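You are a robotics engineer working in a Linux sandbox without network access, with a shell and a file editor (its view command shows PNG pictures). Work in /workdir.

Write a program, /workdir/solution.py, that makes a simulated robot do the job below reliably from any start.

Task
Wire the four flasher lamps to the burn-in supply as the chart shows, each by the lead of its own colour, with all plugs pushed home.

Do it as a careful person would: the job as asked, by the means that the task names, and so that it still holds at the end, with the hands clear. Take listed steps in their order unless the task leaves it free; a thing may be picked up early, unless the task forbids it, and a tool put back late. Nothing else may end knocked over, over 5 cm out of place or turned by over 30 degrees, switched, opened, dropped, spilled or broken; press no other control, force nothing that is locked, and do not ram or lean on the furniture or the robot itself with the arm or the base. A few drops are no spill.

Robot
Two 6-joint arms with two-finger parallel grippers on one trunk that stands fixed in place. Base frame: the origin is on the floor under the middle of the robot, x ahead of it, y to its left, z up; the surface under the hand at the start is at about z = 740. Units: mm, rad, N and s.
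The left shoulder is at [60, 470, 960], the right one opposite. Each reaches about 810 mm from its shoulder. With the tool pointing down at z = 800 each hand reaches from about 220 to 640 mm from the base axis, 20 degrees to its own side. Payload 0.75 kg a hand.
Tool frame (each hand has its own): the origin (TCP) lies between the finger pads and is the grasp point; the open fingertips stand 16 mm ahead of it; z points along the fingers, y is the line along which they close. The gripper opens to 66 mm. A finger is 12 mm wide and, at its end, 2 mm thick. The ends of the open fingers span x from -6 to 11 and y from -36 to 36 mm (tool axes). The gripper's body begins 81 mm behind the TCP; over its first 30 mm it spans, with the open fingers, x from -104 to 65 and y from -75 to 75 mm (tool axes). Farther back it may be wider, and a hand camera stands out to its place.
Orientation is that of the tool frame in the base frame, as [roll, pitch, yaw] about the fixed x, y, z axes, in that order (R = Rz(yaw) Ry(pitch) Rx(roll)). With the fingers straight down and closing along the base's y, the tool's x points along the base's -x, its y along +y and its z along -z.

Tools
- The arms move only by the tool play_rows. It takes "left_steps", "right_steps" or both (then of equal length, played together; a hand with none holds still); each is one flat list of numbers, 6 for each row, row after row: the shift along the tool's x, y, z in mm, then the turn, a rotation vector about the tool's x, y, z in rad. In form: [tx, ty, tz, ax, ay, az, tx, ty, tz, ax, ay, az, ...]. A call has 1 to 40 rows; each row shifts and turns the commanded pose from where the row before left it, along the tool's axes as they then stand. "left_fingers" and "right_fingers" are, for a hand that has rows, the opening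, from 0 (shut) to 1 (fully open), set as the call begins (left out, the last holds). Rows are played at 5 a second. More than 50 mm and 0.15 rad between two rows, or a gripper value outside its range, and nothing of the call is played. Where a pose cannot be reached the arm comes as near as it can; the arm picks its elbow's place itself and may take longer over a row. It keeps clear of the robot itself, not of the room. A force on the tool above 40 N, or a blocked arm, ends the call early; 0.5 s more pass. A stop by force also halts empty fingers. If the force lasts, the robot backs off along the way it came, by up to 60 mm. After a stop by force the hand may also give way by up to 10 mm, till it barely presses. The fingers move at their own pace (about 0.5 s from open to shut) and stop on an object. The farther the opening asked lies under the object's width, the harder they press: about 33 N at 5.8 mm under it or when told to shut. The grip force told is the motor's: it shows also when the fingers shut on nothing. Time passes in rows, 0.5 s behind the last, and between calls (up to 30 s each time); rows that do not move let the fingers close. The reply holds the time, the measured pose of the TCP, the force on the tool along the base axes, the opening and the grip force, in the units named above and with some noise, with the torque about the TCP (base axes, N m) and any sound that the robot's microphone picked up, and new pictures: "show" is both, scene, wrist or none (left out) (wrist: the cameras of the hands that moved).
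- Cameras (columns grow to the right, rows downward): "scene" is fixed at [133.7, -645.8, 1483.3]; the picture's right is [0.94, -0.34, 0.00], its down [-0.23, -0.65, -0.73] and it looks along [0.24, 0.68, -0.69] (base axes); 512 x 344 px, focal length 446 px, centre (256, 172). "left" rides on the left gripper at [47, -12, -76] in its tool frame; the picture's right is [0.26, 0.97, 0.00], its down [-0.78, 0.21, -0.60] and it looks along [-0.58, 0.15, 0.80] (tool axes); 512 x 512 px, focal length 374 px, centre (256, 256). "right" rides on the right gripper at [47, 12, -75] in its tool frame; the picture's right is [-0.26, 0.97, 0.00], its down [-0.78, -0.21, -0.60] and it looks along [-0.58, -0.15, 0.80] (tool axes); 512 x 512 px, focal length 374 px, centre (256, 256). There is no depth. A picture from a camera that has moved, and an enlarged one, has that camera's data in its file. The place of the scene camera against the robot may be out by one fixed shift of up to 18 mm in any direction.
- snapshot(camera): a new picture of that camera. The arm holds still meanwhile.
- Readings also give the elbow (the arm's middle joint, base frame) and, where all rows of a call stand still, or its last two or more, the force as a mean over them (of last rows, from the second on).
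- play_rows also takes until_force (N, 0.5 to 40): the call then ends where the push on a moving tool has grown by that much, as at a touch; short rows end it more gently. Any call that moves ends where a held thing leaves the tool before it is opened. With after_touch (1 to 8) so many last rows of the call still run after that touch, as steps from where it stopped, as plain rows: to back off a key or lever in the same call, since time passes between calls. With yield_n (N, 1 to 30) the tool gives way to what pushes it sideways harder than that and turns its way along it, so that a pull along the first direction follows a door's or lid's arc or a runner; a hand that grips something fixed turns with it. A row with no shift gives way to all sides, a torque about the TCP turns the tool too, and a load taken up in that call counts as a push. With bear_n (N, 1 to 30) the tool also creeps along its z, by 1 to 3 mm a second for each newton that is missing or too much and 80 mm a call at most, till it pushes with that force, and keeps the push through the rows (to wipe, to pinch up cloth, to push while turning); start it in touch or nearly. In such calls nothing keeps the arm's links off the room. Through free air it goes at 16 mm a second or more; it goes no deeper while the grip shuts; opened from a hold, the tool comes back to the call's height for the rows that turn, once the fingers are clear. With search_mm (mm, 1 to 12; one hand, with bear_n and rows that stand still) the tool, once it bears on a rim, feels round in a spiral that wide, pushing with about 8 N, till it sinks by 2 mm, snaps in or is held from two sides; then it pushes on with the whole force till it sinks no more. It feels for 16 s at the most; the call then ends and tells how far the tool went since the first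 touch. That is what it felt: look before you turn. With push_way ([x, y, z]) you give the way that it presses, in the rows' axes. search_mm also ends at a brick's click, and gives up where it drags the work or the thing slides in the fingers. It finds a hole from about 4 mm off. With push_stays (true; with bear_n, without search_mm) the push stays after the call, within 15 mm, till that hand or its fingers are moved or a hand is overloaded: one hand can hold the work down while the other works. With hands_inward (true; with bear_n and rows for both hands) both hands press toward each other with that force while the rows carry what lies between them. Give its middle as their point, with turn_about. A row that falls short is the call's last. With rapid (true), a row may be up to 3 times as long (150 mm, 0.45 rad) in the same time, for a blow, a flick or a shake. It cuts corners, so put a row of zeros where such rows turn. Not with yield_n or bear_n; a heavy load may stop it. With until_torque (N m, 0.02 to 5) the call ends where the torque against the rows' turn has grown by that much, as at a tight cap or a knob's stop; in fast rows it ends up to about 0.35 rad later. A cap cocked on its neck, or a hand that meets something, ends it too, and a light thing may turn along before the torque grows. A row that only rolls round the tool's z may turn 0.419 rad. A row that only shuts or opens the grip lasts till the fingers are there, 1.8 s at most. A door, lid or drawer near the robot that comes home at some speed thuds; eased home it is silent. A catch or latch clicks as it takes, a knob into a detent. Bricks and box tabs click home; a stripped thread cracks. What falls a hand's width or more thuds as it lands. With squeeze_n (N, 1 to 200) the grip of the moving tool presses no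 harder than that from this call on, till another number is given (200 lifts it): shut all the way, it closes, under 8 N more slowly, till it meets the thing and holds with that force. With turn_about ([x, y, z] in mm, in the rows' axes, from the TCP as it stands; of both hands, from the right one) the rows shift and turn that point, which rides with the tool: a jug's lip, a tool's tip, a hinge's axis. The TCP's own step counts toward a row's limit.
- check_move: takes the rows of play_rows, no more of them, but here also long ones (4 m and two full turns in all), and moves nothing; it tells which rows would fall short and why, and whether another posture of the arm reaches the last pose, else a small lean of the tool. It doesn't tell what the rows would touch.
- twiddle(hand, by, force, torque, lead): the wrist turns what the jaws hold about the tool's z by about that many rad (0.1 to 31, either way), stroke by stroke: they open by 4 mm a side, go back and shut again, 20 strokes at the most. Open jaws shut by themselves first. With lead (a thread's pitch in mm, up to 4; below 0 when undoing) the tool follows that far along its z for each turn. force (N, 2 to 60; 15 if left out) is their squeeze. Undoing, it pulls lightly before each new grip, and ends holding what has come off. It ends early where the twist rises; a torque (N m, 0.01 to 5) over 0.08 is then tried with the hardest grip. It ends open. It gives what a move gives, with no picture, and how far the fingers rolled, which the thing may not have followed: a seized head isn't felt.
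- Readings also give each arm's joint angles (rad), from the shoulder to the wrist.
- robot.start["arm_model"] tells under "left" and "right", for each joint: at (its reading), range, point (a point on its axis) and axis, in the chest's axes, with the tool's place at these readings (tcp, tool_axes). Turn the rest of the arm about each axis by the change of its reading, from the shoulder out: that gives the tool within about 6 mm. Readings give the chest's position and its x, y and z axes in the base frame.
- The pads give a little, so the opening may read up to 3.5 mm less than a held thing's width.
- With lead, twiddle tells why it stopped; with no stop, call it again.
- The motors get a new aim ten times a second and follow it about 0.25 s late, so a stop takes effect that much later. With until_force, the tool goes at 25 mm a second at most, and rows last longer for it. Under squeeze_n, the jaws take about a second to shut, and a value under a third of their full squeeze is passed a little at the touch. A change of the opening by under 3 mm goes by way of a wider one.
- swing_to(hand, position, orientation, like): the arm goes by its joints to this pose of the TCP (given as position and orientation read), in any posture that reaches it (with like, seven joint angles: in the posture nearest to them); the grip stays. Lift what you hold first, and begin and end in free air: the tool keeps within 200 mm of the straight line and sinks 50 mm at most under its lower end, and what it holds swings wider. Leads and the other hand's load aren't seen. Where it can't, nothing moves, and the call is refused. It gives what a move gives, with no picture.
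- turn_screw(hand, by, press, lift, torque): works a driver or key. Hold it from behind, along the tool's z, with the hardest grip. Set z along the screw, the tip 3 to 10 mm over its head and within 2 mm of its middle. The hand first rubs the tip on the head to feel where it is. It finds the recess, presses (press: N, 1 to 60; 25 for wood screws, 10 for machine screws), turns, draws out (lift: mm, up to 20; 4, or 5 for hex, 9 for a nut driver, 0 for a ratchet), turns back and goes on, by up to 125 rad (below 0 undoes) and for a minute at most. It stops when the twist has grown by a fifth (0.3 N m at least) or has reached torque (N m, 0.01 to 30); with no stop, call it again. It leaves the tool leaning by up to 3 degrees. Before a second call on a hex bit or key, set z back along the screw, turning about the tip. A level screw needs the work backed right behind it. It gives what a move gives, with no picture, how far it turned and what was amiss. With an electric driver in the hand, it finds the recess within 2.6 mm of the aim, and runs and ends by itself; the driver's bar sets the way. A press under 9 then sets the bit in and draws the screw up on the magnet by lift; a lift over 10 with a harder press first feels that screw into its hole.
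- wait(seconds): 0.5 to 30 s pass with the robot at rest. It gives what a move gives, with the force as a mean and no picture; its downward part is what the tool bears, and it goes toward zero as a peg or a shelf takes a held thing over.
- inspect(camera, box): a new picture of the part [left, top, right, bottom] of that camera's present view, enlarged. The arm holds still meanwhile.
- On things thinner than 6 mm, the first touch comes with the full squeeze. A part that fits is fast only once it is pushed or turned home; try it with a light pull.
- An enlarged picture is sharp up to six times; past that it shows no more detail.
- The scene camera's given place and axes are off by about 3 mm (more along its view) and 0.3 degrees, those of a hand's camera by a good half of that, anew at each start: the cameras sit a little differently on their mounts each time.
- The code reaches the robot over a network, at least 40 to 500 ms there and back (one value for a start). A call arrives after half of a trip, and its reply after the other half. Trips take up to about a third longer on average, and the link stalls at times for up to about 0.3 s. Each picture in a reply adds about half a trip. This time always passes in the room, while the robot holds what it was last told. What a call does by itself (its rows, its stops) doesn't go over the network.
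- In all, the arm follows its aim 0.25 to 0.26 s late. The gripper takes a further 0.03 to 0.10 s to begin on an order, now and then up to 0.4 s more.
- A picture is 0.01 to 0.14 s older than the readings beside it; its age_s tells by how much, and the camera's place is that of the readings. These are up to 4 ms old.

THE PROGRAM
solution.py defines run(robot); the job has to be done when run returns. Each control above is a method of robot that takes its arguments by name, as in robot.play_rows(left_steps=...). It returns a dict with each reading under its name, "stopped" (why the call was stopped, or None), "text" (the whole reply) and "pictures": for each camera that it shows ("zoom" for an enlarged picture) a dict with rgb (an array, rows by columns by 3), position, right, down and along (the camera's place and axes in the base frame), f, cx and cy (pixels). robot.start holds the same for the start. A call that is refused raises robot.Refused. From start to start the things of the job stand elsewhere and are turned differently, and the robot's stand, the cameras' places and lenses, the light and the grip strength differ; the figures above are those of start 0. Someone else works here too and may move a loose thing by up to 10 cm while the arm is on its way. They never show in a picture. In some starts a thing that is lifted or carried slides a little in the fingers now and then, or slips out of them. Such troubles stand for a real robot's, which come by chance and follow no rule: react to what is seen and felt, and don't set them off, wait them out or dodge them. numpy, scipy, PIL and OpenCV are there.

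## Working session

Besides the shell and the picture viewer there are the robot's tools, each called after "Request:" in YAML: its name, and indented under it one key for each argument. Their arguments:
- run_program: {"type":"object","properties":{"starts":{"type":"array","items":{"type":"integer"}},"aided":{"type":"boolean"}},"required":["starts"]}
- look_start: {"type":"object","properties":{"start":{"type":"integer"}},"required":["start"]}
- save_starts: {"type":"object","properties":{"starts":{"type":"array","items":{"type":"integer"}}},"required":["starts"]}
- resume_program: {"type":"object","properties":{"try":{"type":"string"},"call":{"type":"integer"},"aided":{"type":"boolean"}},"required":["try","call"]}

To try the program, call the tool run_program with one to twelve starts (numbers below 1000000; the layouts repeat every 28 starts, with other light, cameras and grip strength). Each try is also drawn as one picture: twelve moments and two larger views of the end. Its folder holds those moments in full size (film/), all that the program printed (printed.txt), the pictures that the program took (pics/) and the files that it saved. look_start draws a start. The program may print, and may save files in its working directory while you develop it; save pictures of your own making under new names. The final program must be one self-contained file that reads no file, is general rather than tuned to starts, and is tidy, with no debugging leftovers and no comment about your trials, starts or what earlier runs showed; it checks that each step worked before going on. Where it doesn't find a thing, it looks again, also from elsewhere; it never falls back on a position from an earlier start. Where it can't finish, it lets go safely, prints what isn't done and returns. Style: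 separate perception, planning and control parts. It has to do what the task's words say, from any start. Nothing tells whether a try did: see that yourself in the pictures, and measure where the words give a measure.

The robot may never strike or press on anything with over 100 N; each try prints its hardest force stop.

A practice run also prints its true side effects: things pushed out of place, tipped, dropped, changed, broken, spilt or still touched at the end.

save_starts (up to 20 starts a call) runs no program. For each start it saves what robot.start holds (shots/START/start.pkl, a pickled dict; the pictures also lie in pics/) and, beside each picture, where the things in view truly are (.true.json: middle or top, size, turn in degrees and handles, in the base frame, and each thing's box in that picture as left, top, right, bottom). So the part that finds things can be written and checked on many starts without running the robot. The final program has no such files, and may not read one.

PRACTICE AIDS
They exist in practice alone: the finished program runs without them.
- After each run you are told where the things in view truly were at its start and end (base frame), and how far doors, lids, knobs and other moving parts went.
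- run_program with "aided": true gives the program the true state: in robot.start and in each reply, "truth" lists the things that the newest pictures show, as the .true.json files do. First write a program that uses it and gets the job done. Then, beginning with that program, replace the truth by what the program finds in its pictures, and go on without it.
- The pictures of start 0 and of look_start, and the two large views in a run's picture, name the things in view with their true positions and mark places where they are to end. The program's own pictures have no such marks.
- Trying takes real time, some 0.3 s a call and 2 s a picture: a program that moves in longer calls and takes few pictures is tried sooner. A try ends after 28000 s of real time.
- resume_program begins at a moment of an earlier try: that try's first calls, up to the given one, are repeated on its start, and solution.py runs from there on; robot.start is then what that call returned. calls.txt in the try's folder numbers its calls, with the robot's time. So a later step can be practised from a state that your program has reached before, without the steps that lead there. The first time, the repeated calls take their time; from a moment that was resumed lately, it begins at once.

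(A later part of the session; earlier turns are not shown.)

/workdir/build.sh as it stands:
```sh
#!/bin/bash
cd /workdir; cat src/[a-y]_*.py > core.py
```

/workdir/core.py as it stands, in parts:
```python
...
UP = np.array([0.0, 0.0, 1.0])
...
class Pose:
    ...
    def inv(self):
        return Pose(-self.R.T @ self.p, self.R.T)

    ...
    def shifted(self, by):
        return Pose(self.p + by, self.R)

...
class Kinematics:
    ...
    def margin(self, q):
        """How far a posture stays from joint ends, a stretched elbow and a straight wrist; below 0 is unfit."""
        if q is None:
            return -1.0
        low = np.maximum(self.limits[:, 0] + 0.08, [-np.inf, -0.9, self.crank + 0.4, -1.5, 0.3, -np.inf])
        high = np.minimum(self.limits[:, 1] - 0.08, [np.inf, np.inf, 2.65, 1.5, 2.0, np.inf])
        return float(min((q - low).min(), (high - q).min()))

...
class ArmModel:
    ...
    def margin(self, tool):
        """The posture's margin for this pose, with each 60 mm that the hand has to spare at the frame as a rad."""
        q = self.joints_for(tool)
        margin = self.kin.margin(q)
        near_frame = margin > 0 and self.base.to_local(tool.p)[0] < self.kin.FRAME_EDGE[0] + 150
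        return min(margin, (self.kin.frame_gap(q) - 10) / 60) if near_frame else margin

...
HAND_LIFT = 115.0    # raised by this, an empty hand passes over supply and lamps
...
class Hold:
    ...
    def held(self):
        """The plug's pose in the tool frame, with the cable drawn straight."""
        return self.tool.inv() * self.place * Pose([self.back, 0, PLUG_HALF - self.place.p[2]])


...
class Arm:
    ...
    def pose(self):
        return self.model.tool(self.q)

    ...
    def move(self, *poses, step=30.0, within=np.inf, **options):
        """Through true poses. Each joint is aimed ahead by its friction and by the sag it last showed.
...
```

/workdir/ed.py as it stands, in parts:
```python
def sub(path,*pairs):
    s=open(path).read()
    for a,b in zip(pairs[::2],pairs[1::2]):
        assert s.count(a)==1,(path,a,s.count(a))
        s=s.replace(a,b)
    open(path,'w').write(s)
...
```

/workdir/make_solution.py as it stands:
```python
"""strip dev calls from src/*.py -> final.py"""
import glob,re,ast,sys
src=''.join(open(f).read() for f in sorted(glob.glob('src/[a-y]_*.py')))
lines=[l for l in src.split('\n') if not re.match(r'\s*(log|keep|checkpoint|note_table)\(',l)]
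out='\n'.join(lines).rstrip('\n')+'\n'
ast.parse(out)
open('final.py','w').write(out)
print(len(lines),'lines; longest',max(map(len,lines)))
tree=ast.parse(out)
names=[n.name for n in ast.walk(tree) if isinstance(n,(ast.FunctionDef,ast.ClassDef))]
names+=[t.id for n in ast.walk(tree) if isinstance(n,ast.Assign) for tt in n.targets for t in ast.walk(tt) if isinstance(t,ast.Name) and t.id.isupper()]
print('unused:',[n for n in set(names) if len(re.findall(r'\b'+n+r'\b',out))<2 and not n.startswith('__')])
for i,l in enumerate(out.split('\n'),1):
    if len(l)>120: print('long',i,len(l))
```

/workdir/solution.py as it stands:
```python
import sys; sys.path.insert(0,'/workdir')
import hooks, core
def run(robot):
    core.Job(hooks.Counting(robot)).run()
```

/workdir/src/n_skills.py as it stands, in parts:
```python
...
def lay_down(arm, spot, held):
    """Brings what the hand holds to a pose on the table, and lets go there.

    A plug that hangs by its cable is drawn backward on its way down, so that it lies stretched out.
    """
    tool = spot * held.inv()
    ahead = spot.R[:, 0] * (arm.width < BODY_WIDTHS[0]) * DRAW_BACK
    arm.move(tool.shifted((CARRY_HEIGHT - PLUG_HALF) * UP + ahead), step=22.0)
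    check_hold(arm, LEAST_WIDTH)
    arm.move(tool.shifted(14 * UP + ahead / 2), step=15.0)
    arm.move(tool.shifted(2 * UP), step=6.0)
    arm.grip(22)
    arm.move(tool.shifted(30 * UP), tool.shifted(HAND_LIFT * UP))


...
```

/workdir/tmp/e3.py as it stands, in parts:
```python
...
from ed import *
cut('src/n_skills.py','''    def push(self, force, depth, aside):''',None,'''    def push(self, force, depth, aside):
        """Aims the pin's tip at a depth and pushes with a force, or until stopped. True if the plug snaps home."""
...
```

View /workdir/tmp/s.png

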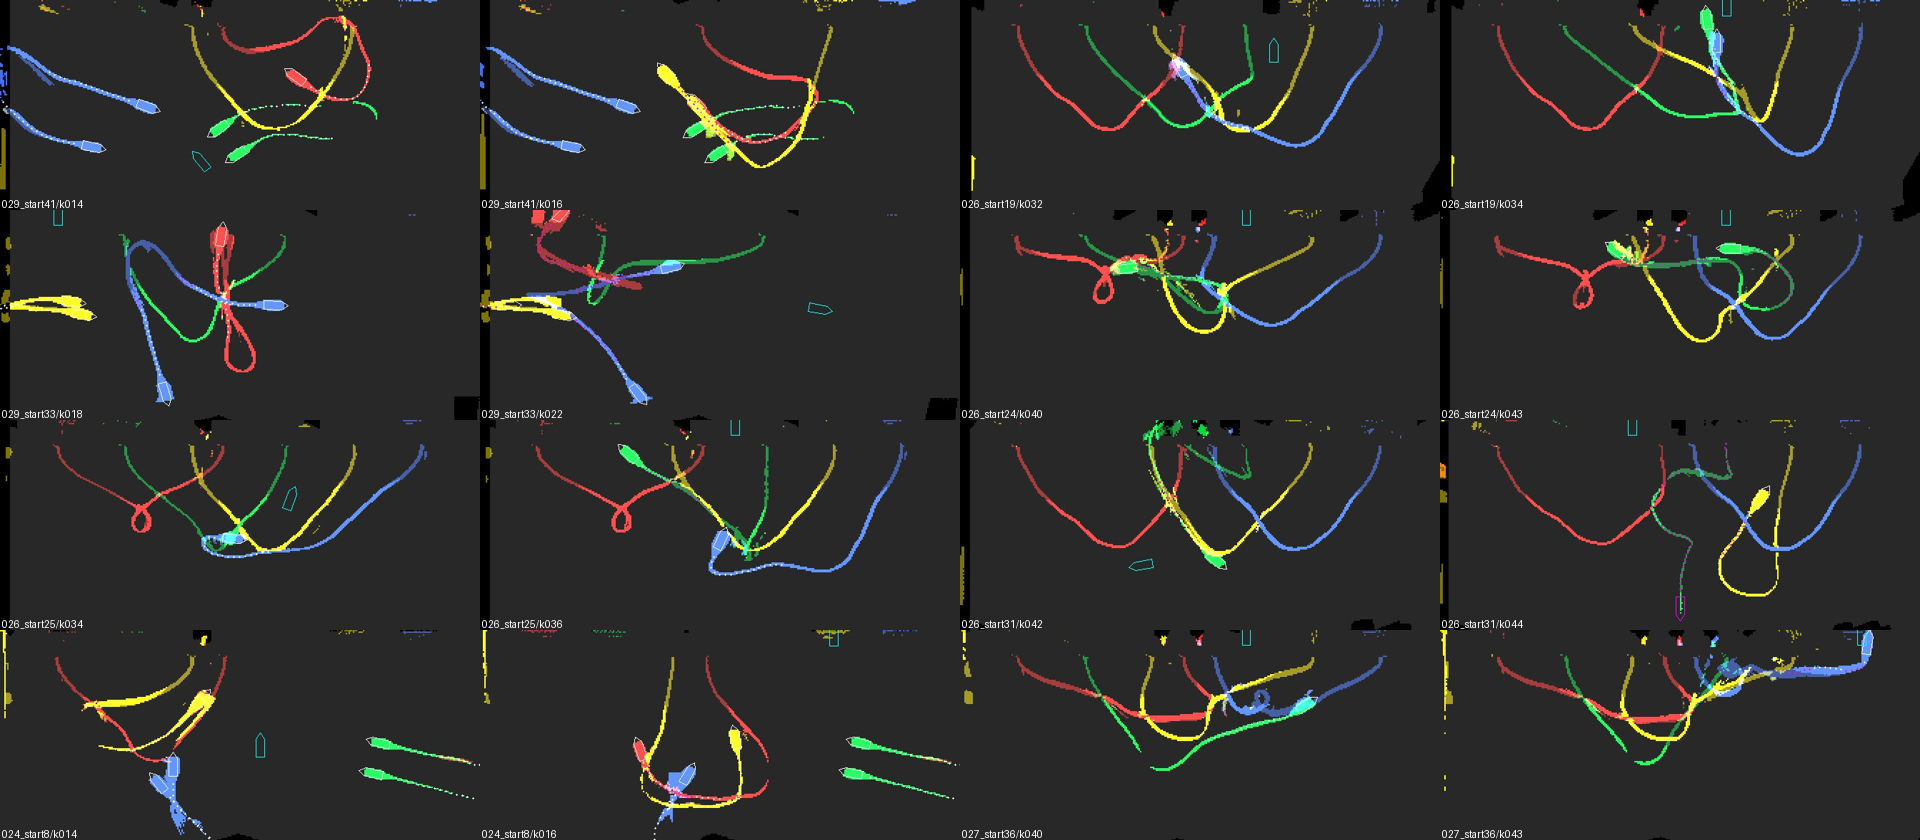

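```bash
cd /workdir && for r in runs/029*; do echo $(basename $r) $(grep "^depths" $r/log.txt | tail -1); done; grep -A40 "== k3[3-9]" runs/029_start41/log.txt | grep "depths\|PRINT\|push" | tail -32 | cut -c1-170
```

```text
029_start33 depths gs -1.6(0.3) gl 0.7(0.2) rs -1.1(-0.1) rl 0.3(0.5) bl 1.0(0.0) bs -1.3(0.0) ys -1.1(-0.1) yl 1.0(0.0)
029_start39 depths rs -0.7(0.6) rl 1.3(0.6) bs -1.7(1.2) bl 0.9(1.3) gl 1.0(0.6) gs -1.0(0.2)
029_start40 depths rl 1.4(0.2) ys -0.5(0.3) yl 1.9(0.3) rs 0.0(0.4) bs 0.1(0.4) gl 1.6(0.1) gs 0.3(0.1) bl 2.7(0.0)
029_start41 depths ys -1.8(0.4) yl 1.2(0.2) rs -1.1(0.5) rl 0.3(0.3) bl 1.8(-0.1) bs -1.3(0.2) gs -1.1(0.1) gl 0.0(-0.1)
029_start42 depths ys -0.0(0.2) yl 1.7(0.1) rs -0.1(0.3) rl 1.6(0.1) bl 1.8(0.0) gl 2.3(-0.1) gs -0.5(0.1) bs -0.5(0.0)
029_start43 depths ys -1.6(0.3) rl 0.9(0.1) yl 0.4(0.2) rs -1.5(0.1) bs -1.7(0.3) bl -0.4(-0.1) gl 0.6(-0.1) gs -1.9(0.5)
029_start44 depths rs -0.0(0.4) rl 2.5(0.5) ys -0.1(0.2) yl 1.6(0.3) gl 1.6(0.1) gs -0.2(-0.1) bl 0.5(-0.1) bs -0.1(0.0)
029_start45 depths ys 0.4(0.3) rs 0.2(0.5) rl 1.2(0.2) yl 1.7(0.1) bl 1.8(0.2) bs -0.1(0.1) gl 1.4(-0.1) gs -0.1(0.0)
depths ys -1.6(0.4) yl 1.1(0.2) rs -1.5(0.9) rl 0.5(-0.1) bl 1.7(-0.1)
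   push 2 [2.2 0.1 0.1] -10 None
   push 6 [ 4.7 -0.1 -0. ] -12 None
   push 10 [ 7.9 -0.1 -0.1] -14 snap
   push -4 [7.8 0.1 0.8] 6 None
   push 15 [ 9.6 -0.3  0.1] -22 None
   push 0 [9.3 0.3 0.3] -1 None
depths ys -1.4(0.2) yl 1.3(0.1) rs -1.2(0.6) rl 0.7(-0.1) bl 1.7(-0.0) bs -1.3(0.0)
depths ys -1.3(0.2) yl 1.2(0.2) rs -1.2(0.6) rl 0.4(0.2) bl 1.7(0.0) bs -1.1(-0.1)
   push 2 [ 1.4  0.9 -0.2] -10 None
   push 6 [ 3.2  0.7 -0. ] -11 None
   push 10 [6.7 0.7 0. ] -14 None
   push 13 [8.2 0.9 0. ] -24 snap
   push -4 [7.9 1.3 0.4] 10 None
   push 15 [ 8.4  0.6 -0.1] -26 None
   push 0 [8.  1.2 0.2] 1 None
depths ys -1.7(0.5) yl 0.9(0.5) rs -1.5(0.9) rl -0.0(0.6) bl 1.5(0.2) bs -1.3(0.1) gs -1.5(0.1)
   push 2 [ 2.6 -0.2 -0.3] -8 None
   push 6 [ 4.2 -0.4 -0. ] -11 None
   push 10 [ 7.8 -0.3 -0.2] -13 None
   push 13 [ 9.5 -0.6 -0. ] -22 snap
   push -4 [ 9.1 -0.4  0.1] 6 None
   push 15 [ 9.6 -0.6  0.1] -24 None
```

```bash
cd /workdir && python - <<'EOF'
from ed import *
sub('src/n_skills.py',
'''    A plug that hangs by its cable is drawn backward on its way down, so that it lies stretched out.
    """
    tool = spot * held.inv()
''','''    A plug that hangs by its cable is drawn backward on its way down, so that it lies stretched out.
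    The hand leaves by the way it came, so that a lead it has pushed along goes slack and drops off the fingers.
    """
    tool = spot * held.inv()
    came = (arm.pose.p - tool.p) * [1, 1, 0]
    ends = [tool.shifted(HAND_LIFT * UP + came * way / max(np.linalg.norm(came), 100)) for way in (100, 50, 0)]
''',
'''    arm.move(tool.shifted(30 * UP), tool.shifted(HAND_LIFT * UP))
''','''    arm.move(tool.shifted(30 * UP), next((end for end in ends if arm.model.margin(end) > 0), ends[-1]))
''')
EOF
./build.sh && python make_solution.py
```

```text
2050 lines; longest 120
unused: []
```

```bash
cd /workdir && (python -m pyflakes final.py || true) 2>&1 | head; grep -n "log(\|keep(\|checkpoint\|note_table\|open(\|pickle" final.py; cp final.py solution.py; python -c "import solution"; cp final.py tmp/final_v1.py
```

```text
python3.13: No module named pyflakes
793:        logs, weights, count = logs + weight * np.log(np.array(shares) + 0.04), weights + weight, count + shown
```

Request:
run_program:
  starts: [100,101,102,103,104,105,106,107,108,109,110,111]

```text
start 100: the program ran to its end; ended at 1189 s after 446 calls; force stops 0; side effects: none; picture: runs/030_start100/film.png
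truly, at the start (base frame, mm): blue lead middle [323.0, 228.0, 742.0]; blue plug middle [266.0, 119.0, 746.0], turned 80.0 degrees; blue plug middle [308.0, 106.0, 746.0], turned 79.0 degrees; yellow lead middle [447.0, 339.0, 742.0]; yellow plug middle [396.0, 238.0, 746.0], turned 35.0 degrees; yellow plug middle [433.0, 214.0, 746.0], turned 87.0 degrees; green lead middle [361.0, -143.0, 742.0]; green plug middle [274.0, -56.0, 746.0], turned -54.0 degrees; green plug middle [310.0, -30.0, 746.0], turned -77.0 degrees; red lead middle [352.0, -205.0, 744.0]; red plug middle [372.0, -84.0, 746.0], turned 72.0 degrees; red plug middle [413.0, -96.0, 746.0], turned 68.0 degrees; scrap tray middle [383.0, -400.0, 755.0], turned -90.0 degrees; wiring chart middle [727.0, 48.0, 873.0], turned -93.0 degrees
truly, at the end (base frame, mm): blue lead middle [361.0, -69.0, 757.0]; blue plug middle [460.0, -200.0, 778.0], turned 121.0 degrees; blue plug middle [460.0, 33.0, 778.0], turned -59.0 degrees; yellow lead middle [368.0, -20.0, 759.0]; yellow plug middle [459.0, -105.0, 777.0], turned 95.0 degrees; yellow plug middle [460.0, 121.0, 777.0], turned -166.0 degrees; green lead middle [355.0, 97.0, 757.0]; green plug middle [460.0, 215.0, 778.0], turned -96.0 degrees; green plug middle [460.0, -11.0, 778.0], turned -87.0 degrees; red lead middle [391.0, 193.0, 766.0]; red plug middle [460.0, 310.0, 778.0], turned -94.0 degrees; red plug middle [460.0, 77.0, 778.0], turned -93.0 degrees; scrap tray middle [383.0, -400.0, 755.0], turned -90.0 degrees; filter guard middle [398.0, -605.0, 830.0], turned -90.0 degrees; fume extractor middle [398.0, -605.0, 787.0], turned -90.0 degrees
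All four lamps are wired, and all eight plugs are home.

start 101: the program ran to its end; ended at 987 s after 403 calls; force stops 0; side effects: none; picture: runs/030_start101/film.png
truly, at the start (base frame, mm): blue lead middle [335.0, 151.0, 742.0]; blue plug middle [299.0, 33.0, 746.0], turned 90.0 degrees; blue plug middle [343.0, 28.0, 746.0], turned 90.0 degrees; yellow lead middle [457.0, 136.0, 742.0]; yellow plug middle [395.0, 34.0, 746.0], turned 64.0 degrees; yellow plug middle [433.0, 13.0, 746.0], turned 60.0 degrees; green lead middle [309.0, -196.0, 742.0]; green plug middle [292.0, -74.0, 746.0], turned -89.0 degrees; green plug middle [336.0, -76.0, 746.0], turned -99.0 degrees; red lead middle [401.0, -210.0, 742.0]; red plug middle [423.0, -89.0, 746.0], turned -105.0 degrees; red plug middle [464.0, -105.0, 746.0], turned -116.0 degrees; yellow fuse middle [439.0, 435.0, 760.0], turned 0.0 degrees
truly, at the end (base frame, mm): blue lead middle [409.0, -140.0, 757.0]; blue plug middle [510.0, -250.0, 778.0], turned 157.0 degrees; blue plug middle [510.0, -17.0, 778.0], turned -91.0 degrees; yellow lead middle [406.0, -39.0, 756.0]; yellow plug middle [510.0, -155.0, 778.0], turned -100.0 degrees; yellow plug middle [510.0, 71.0, 778.0], turned -117.0 degrees; green lead middle [404.0, 51.0, 758.0]; green plug middle [510.0, 165.0, 778.0], turned -174.0 degrees; green plug middle [510.0, -61.0, 778.0], turned 6.0 degrees; red lead middle [437.0, 141.0, 759.0]; red plug middle [510.0, 260.0, 778.0], turned -94.0 degrees; red plug middle [510.0, 27.0, 778.0], turned -92.0 degrees; orange terminal plug middle [483.0, 435.0, 760.0], turned 90.0 degrees; scrap tray middle [433.0, -450.0, 755.0], turned -90.0 degrees; buzzer middle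 [439.0, 481.0, 761.0], turned -90.0 degrees; timer card middle [525.0, 435.0, 769.0], turned -90.0 degrees
Trying again, as the fingers shut to 4.9 mm, which is not the blue lead alone.
All four lamps are wired, and all eight plugs are home.

start 102: the program did not end by itself; ended at 318 s after 77 calls; force stops 0; side effects: none; picture: runs/030_start102/film.png
truly, at the start (base frame, mm): blue lead middle [329.0, 268.0, 742.0]; blue plug middle [279.0, 156.0, 746.0], turned 83.0 degrees; blue plug middle [321.0, 145.0, 746.0], turned 82.0 degrees; yellow lead middle [459.0, 306.0, 742.0]; yellow plug middle [469.0, 183.0, 746.0], turned 115.0 degrees; yellow plug middle [511.0, 195.0, 746.0], turned 107.0 degrees; green lead middle [454.0, 36.0, 742.0]; green plug middle [368.0, 124.0, 746.0], turned -54.0 degrees; green plug middle [405.0, 149.0, 746.0], turned -60.0 degrees; red lead middle [488.0, -100.0, 743.0]; red plug middle [436.0, -2.0, 746.0], turned -37.0 degrees; red plug middle [470.0, 25.0, 746.0], turned -119.0 degrees; yellow fuse middle [439.0, 535.0, 760.0], turned 0.0 degrees; timer card middle [525.0, 535.0, 769.0], turned -90.0 degrees; orange terminal plug middle [483.0, 535.0, 760.0], turned 90.0 degrees; relay middle [483.0, 581.0, 764.0], turned 90.0 degrees
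truly, at the end (base frame, mm): blue lead middle [329.0, 268.0, 742.0]; blue plug middle [279.0, 156.0, 746.0], turned 83.0 degrees; blue plug middle [321.0, 145.0, 746.0], turned 82.0 degrees; yellow lead middle [459.0, 306.0, 742.0]; yellow plug middle [469.0, 183.0, 746.0], turned 115.0 degrees; yellow plug middle [511.0, 195.0, 746.0], turned 107.0 degrees; green lead middle [451.0, 13.0, 751.0]; green plug middle [370.0, 122.0, 746.0], turned -107.0 degrees; green plug middle [510.0, 39.0, 778.0], turned 83.0 degrees; red lead middle [488.0, -100.0, 743.0]; red plug middle [436.0, -2.0, 746.0], turned 4.0 degrees; red plug middle [470.0, 25.0, 746.0], turned -56.0 degrees; wiring chart middle [784.0, 145.0, 873.0], turned -85.0 degrees; thumb nut middle [448.0, -482.0, 831.0], turned -90.0 degrees; orange terminal plug middle [483.0, 535.0, 760.0], turned 90.0 degrees; timer card middle [525.0, 535.0, 769.0], turned -90.0 degrees

start 103: the program ran to its end; ended at 1020 s after 388 calls; force stops 1, the hardest at 40 N; side effects: none; picture: runs/030_start103/film.png
truly, at the start (base frame, mm): blue lead middle [244.0, 163.0, 742.0]; blue plug middle [233.0, 39.0, 746.0], turned 105.0 degrees; blue plug middle [276.0, 46.0, 746.0], turned 107.0 degrees; yellow lead middle [332.0, 157.0, 742.0]; yellow plug middle [352.0, 38.0, 746.0], turned 107.0 degrees; yellow plug middle [395.0, 49.0, 746.0], turned 108.0 degrees; green lead middle [334.0, -160.0, 742.0]; green plug middle [286.0, -50.0, 746.0], turned -69.0 degrees; green plug middle [328.0, -34.0, 746.0], turned -73.0 degrees; red lead middle [397.0, -268.0, 742.0]; red plug middle [375.0, -146.0, 746.0], turned -84.0 degrees; red plug middle [419.0, -146.0, 746.0], turned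 -95.0 degrees; orange terminal plug middle [433.0, 335.0, 760.0], turned 90.0 degrees; timer card middle [475.0, 335.0, 769.0], turned -90.0 degrees; wiring chart middle [730.0, -5.0, 873.0], turned -85.0 degrees; parts holder middle [433.0, 358.0, 748.0], turned -90.0 degrees
truly, at the end (base frame, mm): blue lead middle [354.0, -231.0, 760.0]; blue plug middle [460.0, -350.0, 778.0], turned 95.0 degrees; blue plug middle [460.0, -117.0, 778.0], turned 167.0 degrees; yellow lead middle [354.0, -132.0, 757.0]; yellow plug middle [460.0, -255.0, 778.0], turned 94.0 degrees; yellow plug middle [459.0, -29.0, 777.0], turned 101.0 degrees; green lead middle [379.0, -76.0, 766.0]; green plug middle [459.0, 65.0, 779.0], turned 95.0 degrees; green plug middle [460.0, -161.0, 778.0], turned -88.0 degrees; red lead middle [357.0, 45.0, 757.0]; red plug middle [460.0, 160.0, 778.0], turned 173.0 degrees; red plug middle [460.0, -73.0, 778.0], turned -108.0 degrees; buzzer middle [389.0, 381.0, 761.0], turned -90.0 degrees; black knob middle [303.0, 365.0, 749.0], turned -90.0 degrees; parts holder middle [433.0, 358.0, 748.0], turned -90.0 degrees; scrap tray middle [383.0, -550.0, 755.0], turned -90.0 degrees
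Trying again, as the right arm was stopped: stopped in row 1 (right hand): the force on the tool passed its limit at 40 N (the readings are from after the stop); the commanded pose is now the measured one.
All four lamps are wired, and all eight plugs are home.

start 104: the program ran to its end; ended at 1887 s after 720 calls; force stops 0; side effects: none; picture: runs/030_start104/film.png
truly, at the start (base frame, mm): blue lead middle [390.0, 202.0, 742.0]; blue plug middle [320.0, 100.0, 746.0], turned 68.0 degrees; blue plug middle [360.0, 83.0, 746.0], turned 88.0 degrees; yellow lead middle [464.0, 271.0, 743.0]; yellow plug middle [415.0, 160.0, 746.0], turned -101.0 degrees; yellow plug middle [454.0, 147.0, 746.0], turned 80.0 degrees; green lead middle [328.0, -215.0, 742.0]; green plug middle [320.0, -92.0, 746.0], turned -93.0 degrees; green plug middle [364.0, -97.0, 746.0], turned -103.0 degrees; red lead middle [430.0, -135.0, 742.0]; red plug middle [359.0, -34.0, 746.0], turned -59.0 degrees; red plug middle [399.0, -15.0, 746.0], turned -70.0 degrees; yellow fuse middle [439.0, 435.0, 760.0], turned 0.0 degrees; black knob middle [353.0, 465.0, 749.0], turned -90.0 degrees; orange terminal plug middle [483.0, 435.0, 760.0], turned 90.0 degrees; timer card middle [525.0, 435.0, 769.0], turned -90.0 degrees
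truly, at the end (base frame, mm): blue lead middle [452.0, -125.0, 770.0]; blue plug middle [510.0, -249.0, 778.0], turned 91.0 degrees; blue plug middle [510.0, -17.0, 778.0], turned -89.0 degrees; yellow lead middle [413.0, -57.0, 757.0]; yellow plug middle [510.0, -155.0, 777.0], turned -178.0 degrees; yellow plug middle [509.0, 70.0, 778.0], turned 120.0 degrees; green lead middle [451.0, -4.0, 776.0]; green plug middle [510.0, 165.0, 778.0], turned -93.0 degrees; green plug middle [510.0, -61.0, 778.0], turned -92.0 degrees; red lead middle [406.0, 130.0, 757.0]; red plug middle [510.0, 260.0, 778.0], turned -103.0 degrees; red plug middle [510.0, 27.0, 778.0], turned 94.0 degrees; black knob middle [353.0, 465.0, 749.0], turned -90.0 degrees; orange terminal plug middle [483.0, 435.0, 760.0], turned 90.0 degrees; buzzer middle [439.0, 481.0, 761.0], turned -90.0 degrees; scrap tray middle [433.0, -450.0, 755.0], turned -90.0 degrees
Pushing the plug in the blue lead's socket on the supply home once more.
Trying again, as another lead lies on the blue one.
Trying again, as another lead lies on the blue one.
Trying again, as another lead lies on the blue one.
Trying again, as another lead lies on the blue one.
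Pushing the plug in the red lead's socket on the lamp home once more.
Pushing the plug in the yellow lead's socket on the lamp home once more.
Pushing the plug in the blue lead's socket on the supply home once more.
All four lamps are wired, and all eight plugs are home.

start 105: the program ran to its end; ended at 1151 s after 405 calls; force stops 1, the hardest at 40 N; side effects: none; picture: runs/030_start105/film.png
truly, at the start (base frame, mm): blue lead middle [318.0, 78.0, 742.0]; blue plug middle [272.0, -36.0, 746.0], turned 85.0 degrees; blue plug middle [315.0, -45.0, 746.0], turned 85.0 degrees; yellow lead middle [389.0, 95.0, 742.0]; yellow plug middle [371.0, -27.0, 746.0], turned 102.0 degrees; yellow plug middle [415.0, -25.0, 746.0], turned 93.0 degrees; green lead middle [283.0, -340.0, 742.0]; green plug middle [267.0, -228.0, 746.0], turned -67.0 degrees; green plug middle [309.0, -217.0, 746.0], turned -83.0 degrees; red lead middle [379.0, -245.0, 742.0]; red plug middle [411.0, -126.0, 746.0], turned -109.0 degrees; red plug middle [451.0, -145.0, 746.0], turned -121.0 degrees; orange terminal plug middle [433.0, 385.0, 760.0], turned 90.0 degrees; timer card middle [475.0, 385.0, 769.0], turned -90.0 degrees; black knob middle [303.0, 415.0, 749.0], turned -90.0 degrees; parts holder middle [433.0, 408.0, 748.0], turned -90.0 degrees
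truly, at the end (base frame, mm): blue lead middle [355.0, -183.0, 758.0]; blue plug middle [460.0, -300.0, 778.0], turned 91.0 degrees; blue plug middle [460.0, -67.0, 778.0], turned -170.0 degrees; yellow lead middle [354.0, -88.0, 758.0]; yellow plug middle [460.0, -205.0, 778.0], turned -172.0 degrees; yellow plug middle [459.0, 21.0, 777.0], turned 113.0 degrees; green lead middle [355.0, 8.0, 758.0]; green plug middle [460.0, 115.0, 778.0], turned -90.0 degrees; green plug middle [460.0, -111.0, 778.0], turned -177.0 degrees; red lead middle [355.0, 89.0, 758.0]; red plug middle [460.0, 210.0, 778.0], turned -174.0 degrees; red plug middle [460.0, -23.0, 778.0], turned 158.0 degrees; orange terminal plug middle [433.0, 385.0, 760.0], turned 90.0 degrees; buzzer middle [389.0, 431.0, 761.0], turned -90.0 degrees; black knob middle [303.0, 415.0, 749.0], turned -90.0 degrees; timer card middle [475.0, 385.0, 769.0], turned -90.0 degrees
Trying again, as the right arm was stopped: stopped in row 1 (right hand): the force on the tool passed its limit at 40 N (the readings are from after the stop); the commanded pose is now the measured one.
Pushing the plug in the red lead's socket on the supply home once more.
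All four lamps are wired, and all eight plugs are home.

start 106: the program ran to its end; ended at 983 s after 404 calls; force stops 0; side effects: none; picture: runs/030_start106/film.png
truly, at the start (base frame, mm): blue lead middle [263.0, 154.0, 742.0]; blue plug middle [229.0, 35.0, 746.0], turned 91.0 degrees; blue plug middle [273.0, 31.0, 746.0], turned 91.0 degrees; yellow lead middle [347.0, 235.0, 742.0]; yellow plug middle [397.0, 123.0, 746.0], turned 134.0 degrees; yellow plug middle [433.0, 147.0, 746.0], turned 126.0 degrees; green lead middle [281.0, -353.0, 742.0]; green plug middle [269.0, -241.0, 746.0], turned -68.0 degrees; green plug middle [312.0, -230.0, 746.0], turned -87.0 degrees; red lead middle [381.0, -170.0, 742.0]; red plug middle [400.0, -48.0, 746.0], turned -103.0 degrees; red plug middle [442.0, -63.0, 746.0], turned -115.0 degrees; yellow fuse middle [389.0, 385.0, 760.0], turned 0.0 degrees; orange terminal plug middle [433.0, 385.0, 760.0], turned 90.0 degrees; wiring chart middle [716.0, 10.0, 873.0], turned -77.0 degrees; parts holder middle [433.0, 408.0, 748.0], turned -90.0 degrees
truly, at the end (base frame, mm): blue lead middle [359.0, -171.0, 756.0]; blue plug middle [460.0, -300.0, 778.0], turned 104.0 degrees; blue plug middle [460.0, -67.0, 778.0], turned 114.0 degrees; yellow lead middle [380.0, -94.0, 759.0]; yellow plug middle [460.0, 21.0, 778.0], turned -155.0 degrees; yellow plug middle [459.0, -205.0, 777.0], turned -176.0 degrees; green lead middle [354.0, 9.0, 760.0]; green plug middle [459.0, 115.0, 778.0], turned -86.0 degrees; green plug middle [460.0, -111.0, 778.0], turned 167.0 degrees; red lead middle [380.0, 51.0, 766.0]; red plug middle [460.0, 210.0, 778.0], turned -89.0 degrees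; red plug middle [460.0, -23.0, 777.0], turned -178.0 degrees; buzzer middle [389.0, 431.0, 761.0], turned -90.0 degrees; relay middle [433.0, 431.0, 764.0], turned 90.0 degrees; parts holder middle [433.0, 408.0, 748.0], turned -90.0 degrees; scrap tray middle [383.0, -500.0, 755.0], turned -90.0 degrees
All four lamps are wired, and all eight plugs are home.

start 107: the program ran to its end; ended at 1202 s after 514 calls; force stops 1, the hardest at 40 N; side effects: none; picture: runs/030_start107/film.png
truly, at the start (base frame, mm): blue lead middle [304.0, 47.0, 742.0]; blue plug middle [302.0, -77.0, 746.0], turned 106.0 degrees; blue plug middle [346.0, -69.0, 746.0], turned 106.0 degrees; yellow lead middle [416.0, 101.0, 742.0]; yellow plug middle [390.0, -20.0, 746.0], turned 98.0 degrees; yellow plug middle [434.0, -21.0, 746.0], turned 90.0 degrees; green lead middle [333.0, -412.0, 742.0]; green plug middle [333.0, -297.0, 746.0], turned -80.0 degrees; green plug middle [377.0, -293.0, 746.0], turned -94.0 degrees; red lead middle [422.0, -222.0, 742.0]; red plug middle [402.0, -100.0, 746.0], turned -85.0 degrees; red plug middle [446.0, -101.0, 746.0], turned -96.0 degrees; orange terminal plug middle [483.0, 335.0, 760.0], turned 90.0 degrees; parts holder middle [483.0, 358.0, 748.0], turned -90.0 degrees
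truly, at the end (base frame, mm): blue lead middle [406.0, -235.0, 757.0]; blue plug middle [510.0, -350.0, 778.0], turned 97.0 degrees; blue plug middle [509.0, -117.0, 777.0], turned 177.0 degrees; yellow lead middle [410.0, -118.0, 756.0]; yellow plug middle [509.0, -255.0, 777.0], turned 179.0 degrees; yellow plug middle [510.0, -29.0, 778.0], turned -93.0 degrees; green lead middle [404.0, -42.0, 758.0]; green plug middle [510.0, 65.0, 778.0], turned -90.0 degrees; green plug middle [510.0, -161.0, 778.0], turned 168.0 degrees; red lead middle [406.0, 44.0, 756.0]; red plug middle [510.0, 160.0, 778.0], turned 110.0 degrees; red plug middle [509.0, -73.0, 777.0], turned 153.0 degrees; scrap tray middle [433.0, -550.0, 755.0], turned -90.0 degrees
Trying again, as the right arm was stopped: stopped in row 1 (right hand): the force on the tool passed its limit at 40 N (the readings are from after the stop); the commanded pose is now the measured one.
Trying again, as the red lead is not where it was seen.
The plug has come out of the yellow lead's socket on the supply.
Pushing the plug in the yellow lead's socket on the lamp home once more.
All four lamps are wired, and all eight plugs are home.

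start 108: the program ran to its end; ended at 1450 s after 522 calls; force stops 0; side effects: none; picture: runs/030_start108/film.png
truly, at the start (base frame, mm): blue lead middle [350.0, 186.0, 742.0]; blue plug middle [265.0, 97.0, 746.0], turned 60.0 degrees; blue plug middle [301.0, 73.0, 746.0], turned 68.0 degrees; yellow lead middle [447.0, 193.0, 743.0]; yellow plug middle [422.0, 84.0, 746.0], turned 39.0 degrees; yellow plug middle [451.0, 67.0, 746.0], turned 91.0 degrees; green lead middle [308.0, -212.0, 744.0]; green plug middle [271.0, -95.0, 746.0], turned 111.0 degrees; green plug middle [314.0, -88.0, 746.0], turned 101.0 degrees; red lead middle [339.0, -182.0, 743.0]; red plug middle [387.0, -69.0, 746.0], turned -51.0 degrees; red plug middle [424.0, -93.0, 746.0], turned -54.0 degrees; yellow fuse middle [389.0, 435.0, 760.0], turned 0.0 degrees; orange terminal plug middle [433.0, 435.0, 760.0], turned 90.0 degrees; timer card middle [475.0, 435.0, 769.0], turned -90.0 degrees; parts holder middle [433.0, 458.0, 748.0], turned -90.0 degrees
truly, at the end (base frame, mm): blue lead middle [355.0, -129.0, 759.0]; blue plug middle [460.0, -250.0, 778.0], turned 103.0 degrees; blue plug middle [460.0, -17.0, 778.0], turned 93.0 degrees; yellow lead middle [354.0, -44.0, 754.0]; yellow plug middle [460.0, -155.0, 778.0], turned -156.0 degrees; yellow plug middle [459.0, 71.0, 777.0], turned -168.0 degrees; green lead middle [384.0, 47.0, 764.0]; green plug middle [460.0, -61.0, 778.0], turned -89.0 degrees; green plug middle [460.0, 165.0, 778.0], turned -170.0 degrees; red lead middle [394.0, 121.0, 768.0]; red plug middle [460.0, 260.0, 778.0], turned -91.0 degrees; red plug middle [460.0, 27.0, 777.0], turned -160.0 degrees; orange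 terminal plug middle [433.0, 435.0, 760.0], turned 90.0 degrees; scrap tray middle [383.0, -450.0, 755.0], turned -90.0 degrees; timer card middle [475.0, 435.0, 769.0], turned -90.0 degrees; black knob middle [303.0, 465.0, 749.0], turned -90.0 degrees
Trying again, as another lead lies on the green one.
Pushing the plug in the red lead's socket on the supply home once more.
All four lamps are wired, and all eight plugs are home.

start 109: the program ran to its end; ended at 1376 s after 539 calls; force stops 0; side effects: none; picture: runs/030_start109/film.png
truly, at the start (base frame, mm): blue lead middle [241.0, 271.0, 742.0]; blue plug middle [256.0, 149.0, 746.0], turned 114.0 degrees; blue plug middle [298.0, 162.0, 746.0], turned 114.0 degrees; yellow lead middle [380.0, 292.0, 742.0]; yellow plug middle [395.0, 169.0, 746.0], turned 117.0 degrees; yellow plug middle [437.0, 182.0, 746.0], turned 109.0 degrees; green lead middle [298.0, -195.0, 742.0]; green plug middle [260.0, -78.0, 746.0], turned -79.0 degrees; green plug middle [304.0, -72.0, 746.0], turned -89.0 degrees; red lead middle [427.0, -222.0, 742.0]; red plug middle [397.0, -102.0, 746.0], turned -80.0 degrees; red plug middle [441.0, -99.0, 746.0], turned -91.0 degrees; yellow fuse middle [389.0, 485.0, 760.0], turned 0.0 degrees; timer card middle [475.0, 485.0, 769.0], turned -90.0 degrees; orange terminal plug middle [433.0, 485.0, 760.0], turned 90.0 degrees; relay middle [433.0, 531.0, 764.0], turned 90.0 degrees
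truly, at the end (base frame, mm): blue lead middle [385.0, -77.0, 763.0]; blue plug middle [460.0, 33.0, 778.0], turned -170.0 degrees; blue plug middle [460.0, -200.0, 778.0], turned 89.0 degrees; yellow lead middle [356.0, 7.0, 755.0]; yellow plug middle [459.0, -105.0, 777.0], turned 94.0 degrees; yellow plug middle [460.0, 121.0, 778.0], turned -46.0 degrees; green lead middle [382.0, 55.0, 766.0]; green plug middle [460.0, 215.0, 778.0], turned -174.0 degrees; green plug middle [460.0, -11.0, 778.0], turned -92.0 degrees; red lead middle [375.0, 196.0, 759.0]; red plug middle [459.0, 78.0, 778.0], turned -96.0 degrees; red plug middle [460.0, 310.0, 778.0], turned -93.0 degrees; thumb nut middle [398.0, -532.0, 831.0], turned -90.0 degrees; scrap tray middle [383.0, -400.0, 755.0], turned -90.0 degrees; timer card middle [475.0, 485.0, 769.0], turned -90.0 degrees; filter guard middle [398.0, -605.0, 830.0], turned -90.0 degrees
Trying again, as something is in the way of the left hand.
Trying again, as the fingers shut to 0.3 mm, which is not the blue lead alone.
All four lamps are wired, and all eight plugs are home.

start 110: the program ran to its end; ended at 1095 s after 412 calls; force stops 0; side effects: none; picture: runs/030_start110/film.png
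truly, at the start (base frame, mm): blue lead middle [249.0, 60.0, 740.0]; blue plug middle [297.0, -53.0, 746.0], turned -132.0 degrees; blue plug middle [333.0, -29.0, 746.0], turned -157.0 degrees; yellow lead middle [443.0, 149.0, 742.0]; yellow plug middle [402.0, 33.0, 746.0], turned 91.0 degrees; yellow plug middle [445.0, 26.0, 746.0], turned 82.0 degrees; green lead middle [275.0, -238.0, 742.0]; green plug middle [287.0, -115.0, 746.0], turned -124.0 degrees; green plug middle [329.0, -127.0, 746.0], turned -125.0 degrees; red lead middle [359.0, -341.0, 742.0]; red plug middle [408.0, -227.0, 746.0], turned -118.0 degrees; red plug middle [444.0, -252.0, 746.0], turned -129.0 degrees; yellow fuse middle [439.0, 335.0, 760.0], turned 0.0 degrees; parts holder middle [483.0, 358.0, 748.0], turned -90.0 degrees; scrap tray middle [433.0, -550.0, 755.0], turned -90.0 degrees; relay middle [483.0, 381.0, 764.0], turned 90.0 degrees
truly, at the end (base frame, mm): blue lead middle [406.0, -236.0, 756.0]; blue plug middle [510.0, -350.0, 778.0], turned 96.0 degrees; blue plug middle [510.0, -117.0, 778.0], turned 180.0 degrees; yellow lead middle [430.0, -101.0, 760.0]; yellow plug middle [510.0, -255.0, 778.0], turned 96.0 degrees; yellow plug middle [510.0, -29.0, 778.0], turned 94.0 degrees; green lead middle [404.0, -47.0, 759.0]; green plug middle [510.0, 65.0, 778.0], turned -91.0 degrees; green plug middle [510.0, -161.0, 778.0], turned 5.0 degrees; red lead middle [438.0, 31.0, 765.0]; red plug middle [510.0, 160.0, 778.0], turned 93.0 degrees; red plug middle [510.0, -73.0, 778.0], turned 170.0 degrees; scrap tray middle [433.0, -550.0, 755.0], turned -90.0 degrees
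Trying again, as another lead lies on the yellow one.
Trying again, as the yellow lead is not where it was seen.
Pushing the plug in the blue lead's socket on the lamp home once more.
All four lamps are wired, and all eight plugs are home.

start 111: the program did not end by itself; ended at 227 s after 70 calls; force stops 0; side effects: none; picture: runs/030_start111/film.png
truly, at the start (base frame, mm): blue lead middle [246.0, 246.0, 739.0]; blue plug middle [297.0, 134.0, 746.0], turned -126.0 degrees; blue plug middle [333.0, 159.0, 746.0], turned -148.0 degrees; yellow lead middle [426.0, 210.0, 742.0]; yellow plug middle [456.0, 91.0, 746.0], turned 124.0 degrees; yellow plug middle [496.0, 109.0, 746.0], turned 116.0 degrees; green lead middle [312.0, -265.0, 742.0]; green plug middle [284.0, -144.0, 746.0], turned -84.0 degrees; green plug middle [328.0, -142.0, 746.0], turned -93.0 degrees; red lead middle [399.0, -110.0, 742.0]; red plug middle [371.0, 10.0, 746.0], turned -81.0 degrees; red plug middle [415.0, 12.0, 746.0], turned -92.0 degrees; orange terminal plug middle [483.0, 435.0, 760.0], turned 90.0 degrees; black knob middle [353.0, 465.0, 749.0], turned -90.0 degrees; timer card middle [525.0, 435.0, 769.0], turned -90.0 degrees; parts holder middle [483.0, 458.0, 748.0], turned -90.0 degrees
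truly, at the end (base frame, mm): blue lead middle [246.0, 246.0, 739.0]; blue plug middle [297.0, 134.0, 746.0], turned -126.0 degrees; blue plug middle [333.0, 159.0, 746.0], turned -148.0 degrees; yellow lead middle [426.0, 210.0, 742.0]; yellow plug middle [456.0, 91.0, 746.0], turned 124.0 degrees; yellow plug middle [496.0, 109.0, 746.0], turned 116.0 degrees; green lead middle [312.0, -265.0, 742.0]; green plug middle [284.0, -144.0, 746.0], turned -84.0 degrees; green plug middle [328.0, -142.0, 746.0], turned -71.0 degrees; red lead middle [381.0, -46.0, 750.0]; red plug middle [364.0, 46.0, 746.0], turned 138.0 degrees; red plug middle [510.0, 27.0, 778.0], turned -90.0 degrees; black knob middle [353.0, 465.0, 749.0], turned -90.0 degrees; scrap tray middle [433.0, -450.0, 755.0], turned -90.0 degrees; buzzer middle [439.0, 481.0, 761.0], turned -90.0 degrees; relay middle [483.0, 481.0, 764.0], turned 90.0 degrees
```

```bash
cd /workdir; for s in 102 111; do echo == $s; ls runs/030_start$s; cat runs/030_start$s/printed.txt; tail -18 runs/030_start$s/calls.txt; ls -l --time-style=full-iso runs/030_start$s/pics | tail -3; done; free -m; nproc; dmesg 2>/dev/null | tail; cat /sys/fs/cgroup/memory.max /sys/fs/cgroup/memory.events /sys/fs/cgroup/memory.peak 2>/dev/null
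```

```text
== 102
calls.txt
film
film.png
pics
printed.txt
solution.py
60 214.9 s play_rows
61 220.0 s play_rows
62 220.5 s snapshot
63 223.1 s play_rows
64 225.6 s play_rows
65 228.0 s play_rows
66 228.5 s snapshot
67 231.2 s play_rows
68 233.9 s play_rows
69 240.9 s play_rows
70 248.2 s play_rows
71 252.8 s play_rows
72 258.7 s play_rows
73 264.9 s play_rows
74 269.8 s play_rows
75 273.7 s play_rows
76 287.3 s play_rows
77 317.8 s inspect
-rw-r--r-- 1 agent agent 351491 1970-01-01 00:00:00.000000000 +0000 104_right.png
-rw-r--r-- 1 agent agent    196 1970-01-01 00:00:00.000000000 +0000 108_zoom.json
-rw-r--r-- 1 agent agent 273296 1970-01-01 00:00:00.000000000 +0000 108_zoom.png
== 111
calls.txt
film
film.png
pics
printed.txt
solution.py
53 188.9 s play_rows
54 190.6 s play_rows
55 192.2 s play_rows
56 195.3 s play_rows
57 198.4 s play_rows
58 201.2 s play_rows
59 202.9 s play_rows
60 204.7 s play_rows
61 206.4 s play_rows
62 211.7 s play_rows
63 212.1 s snapshot
64 214.6 s play_rows
65 216.8 s play_rows
66 219.3 s play_rows
67 219.7 s snapshot
68 221.8 s play_rows
69 224.3 s play_rows
70 226.8 s play_rows
-rw-r--r-- 1 agent agent 317980 1970-01-01 00:00:00.000000000 +0000 092_right.png
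-rw-r--r-- 1 agent agent    197 1970-01-01 00:00:00.000000000 +0000 093_right.json
-rw-r--r-- 1 agent agent 323014 1970-01-01 00:00:00.000000000 +0000 093_right.png
               total        used        free      shared  buff/cache   available
Mem:            3984         399        2809          13        1016        3585
Swap:              0           0           0
2
```

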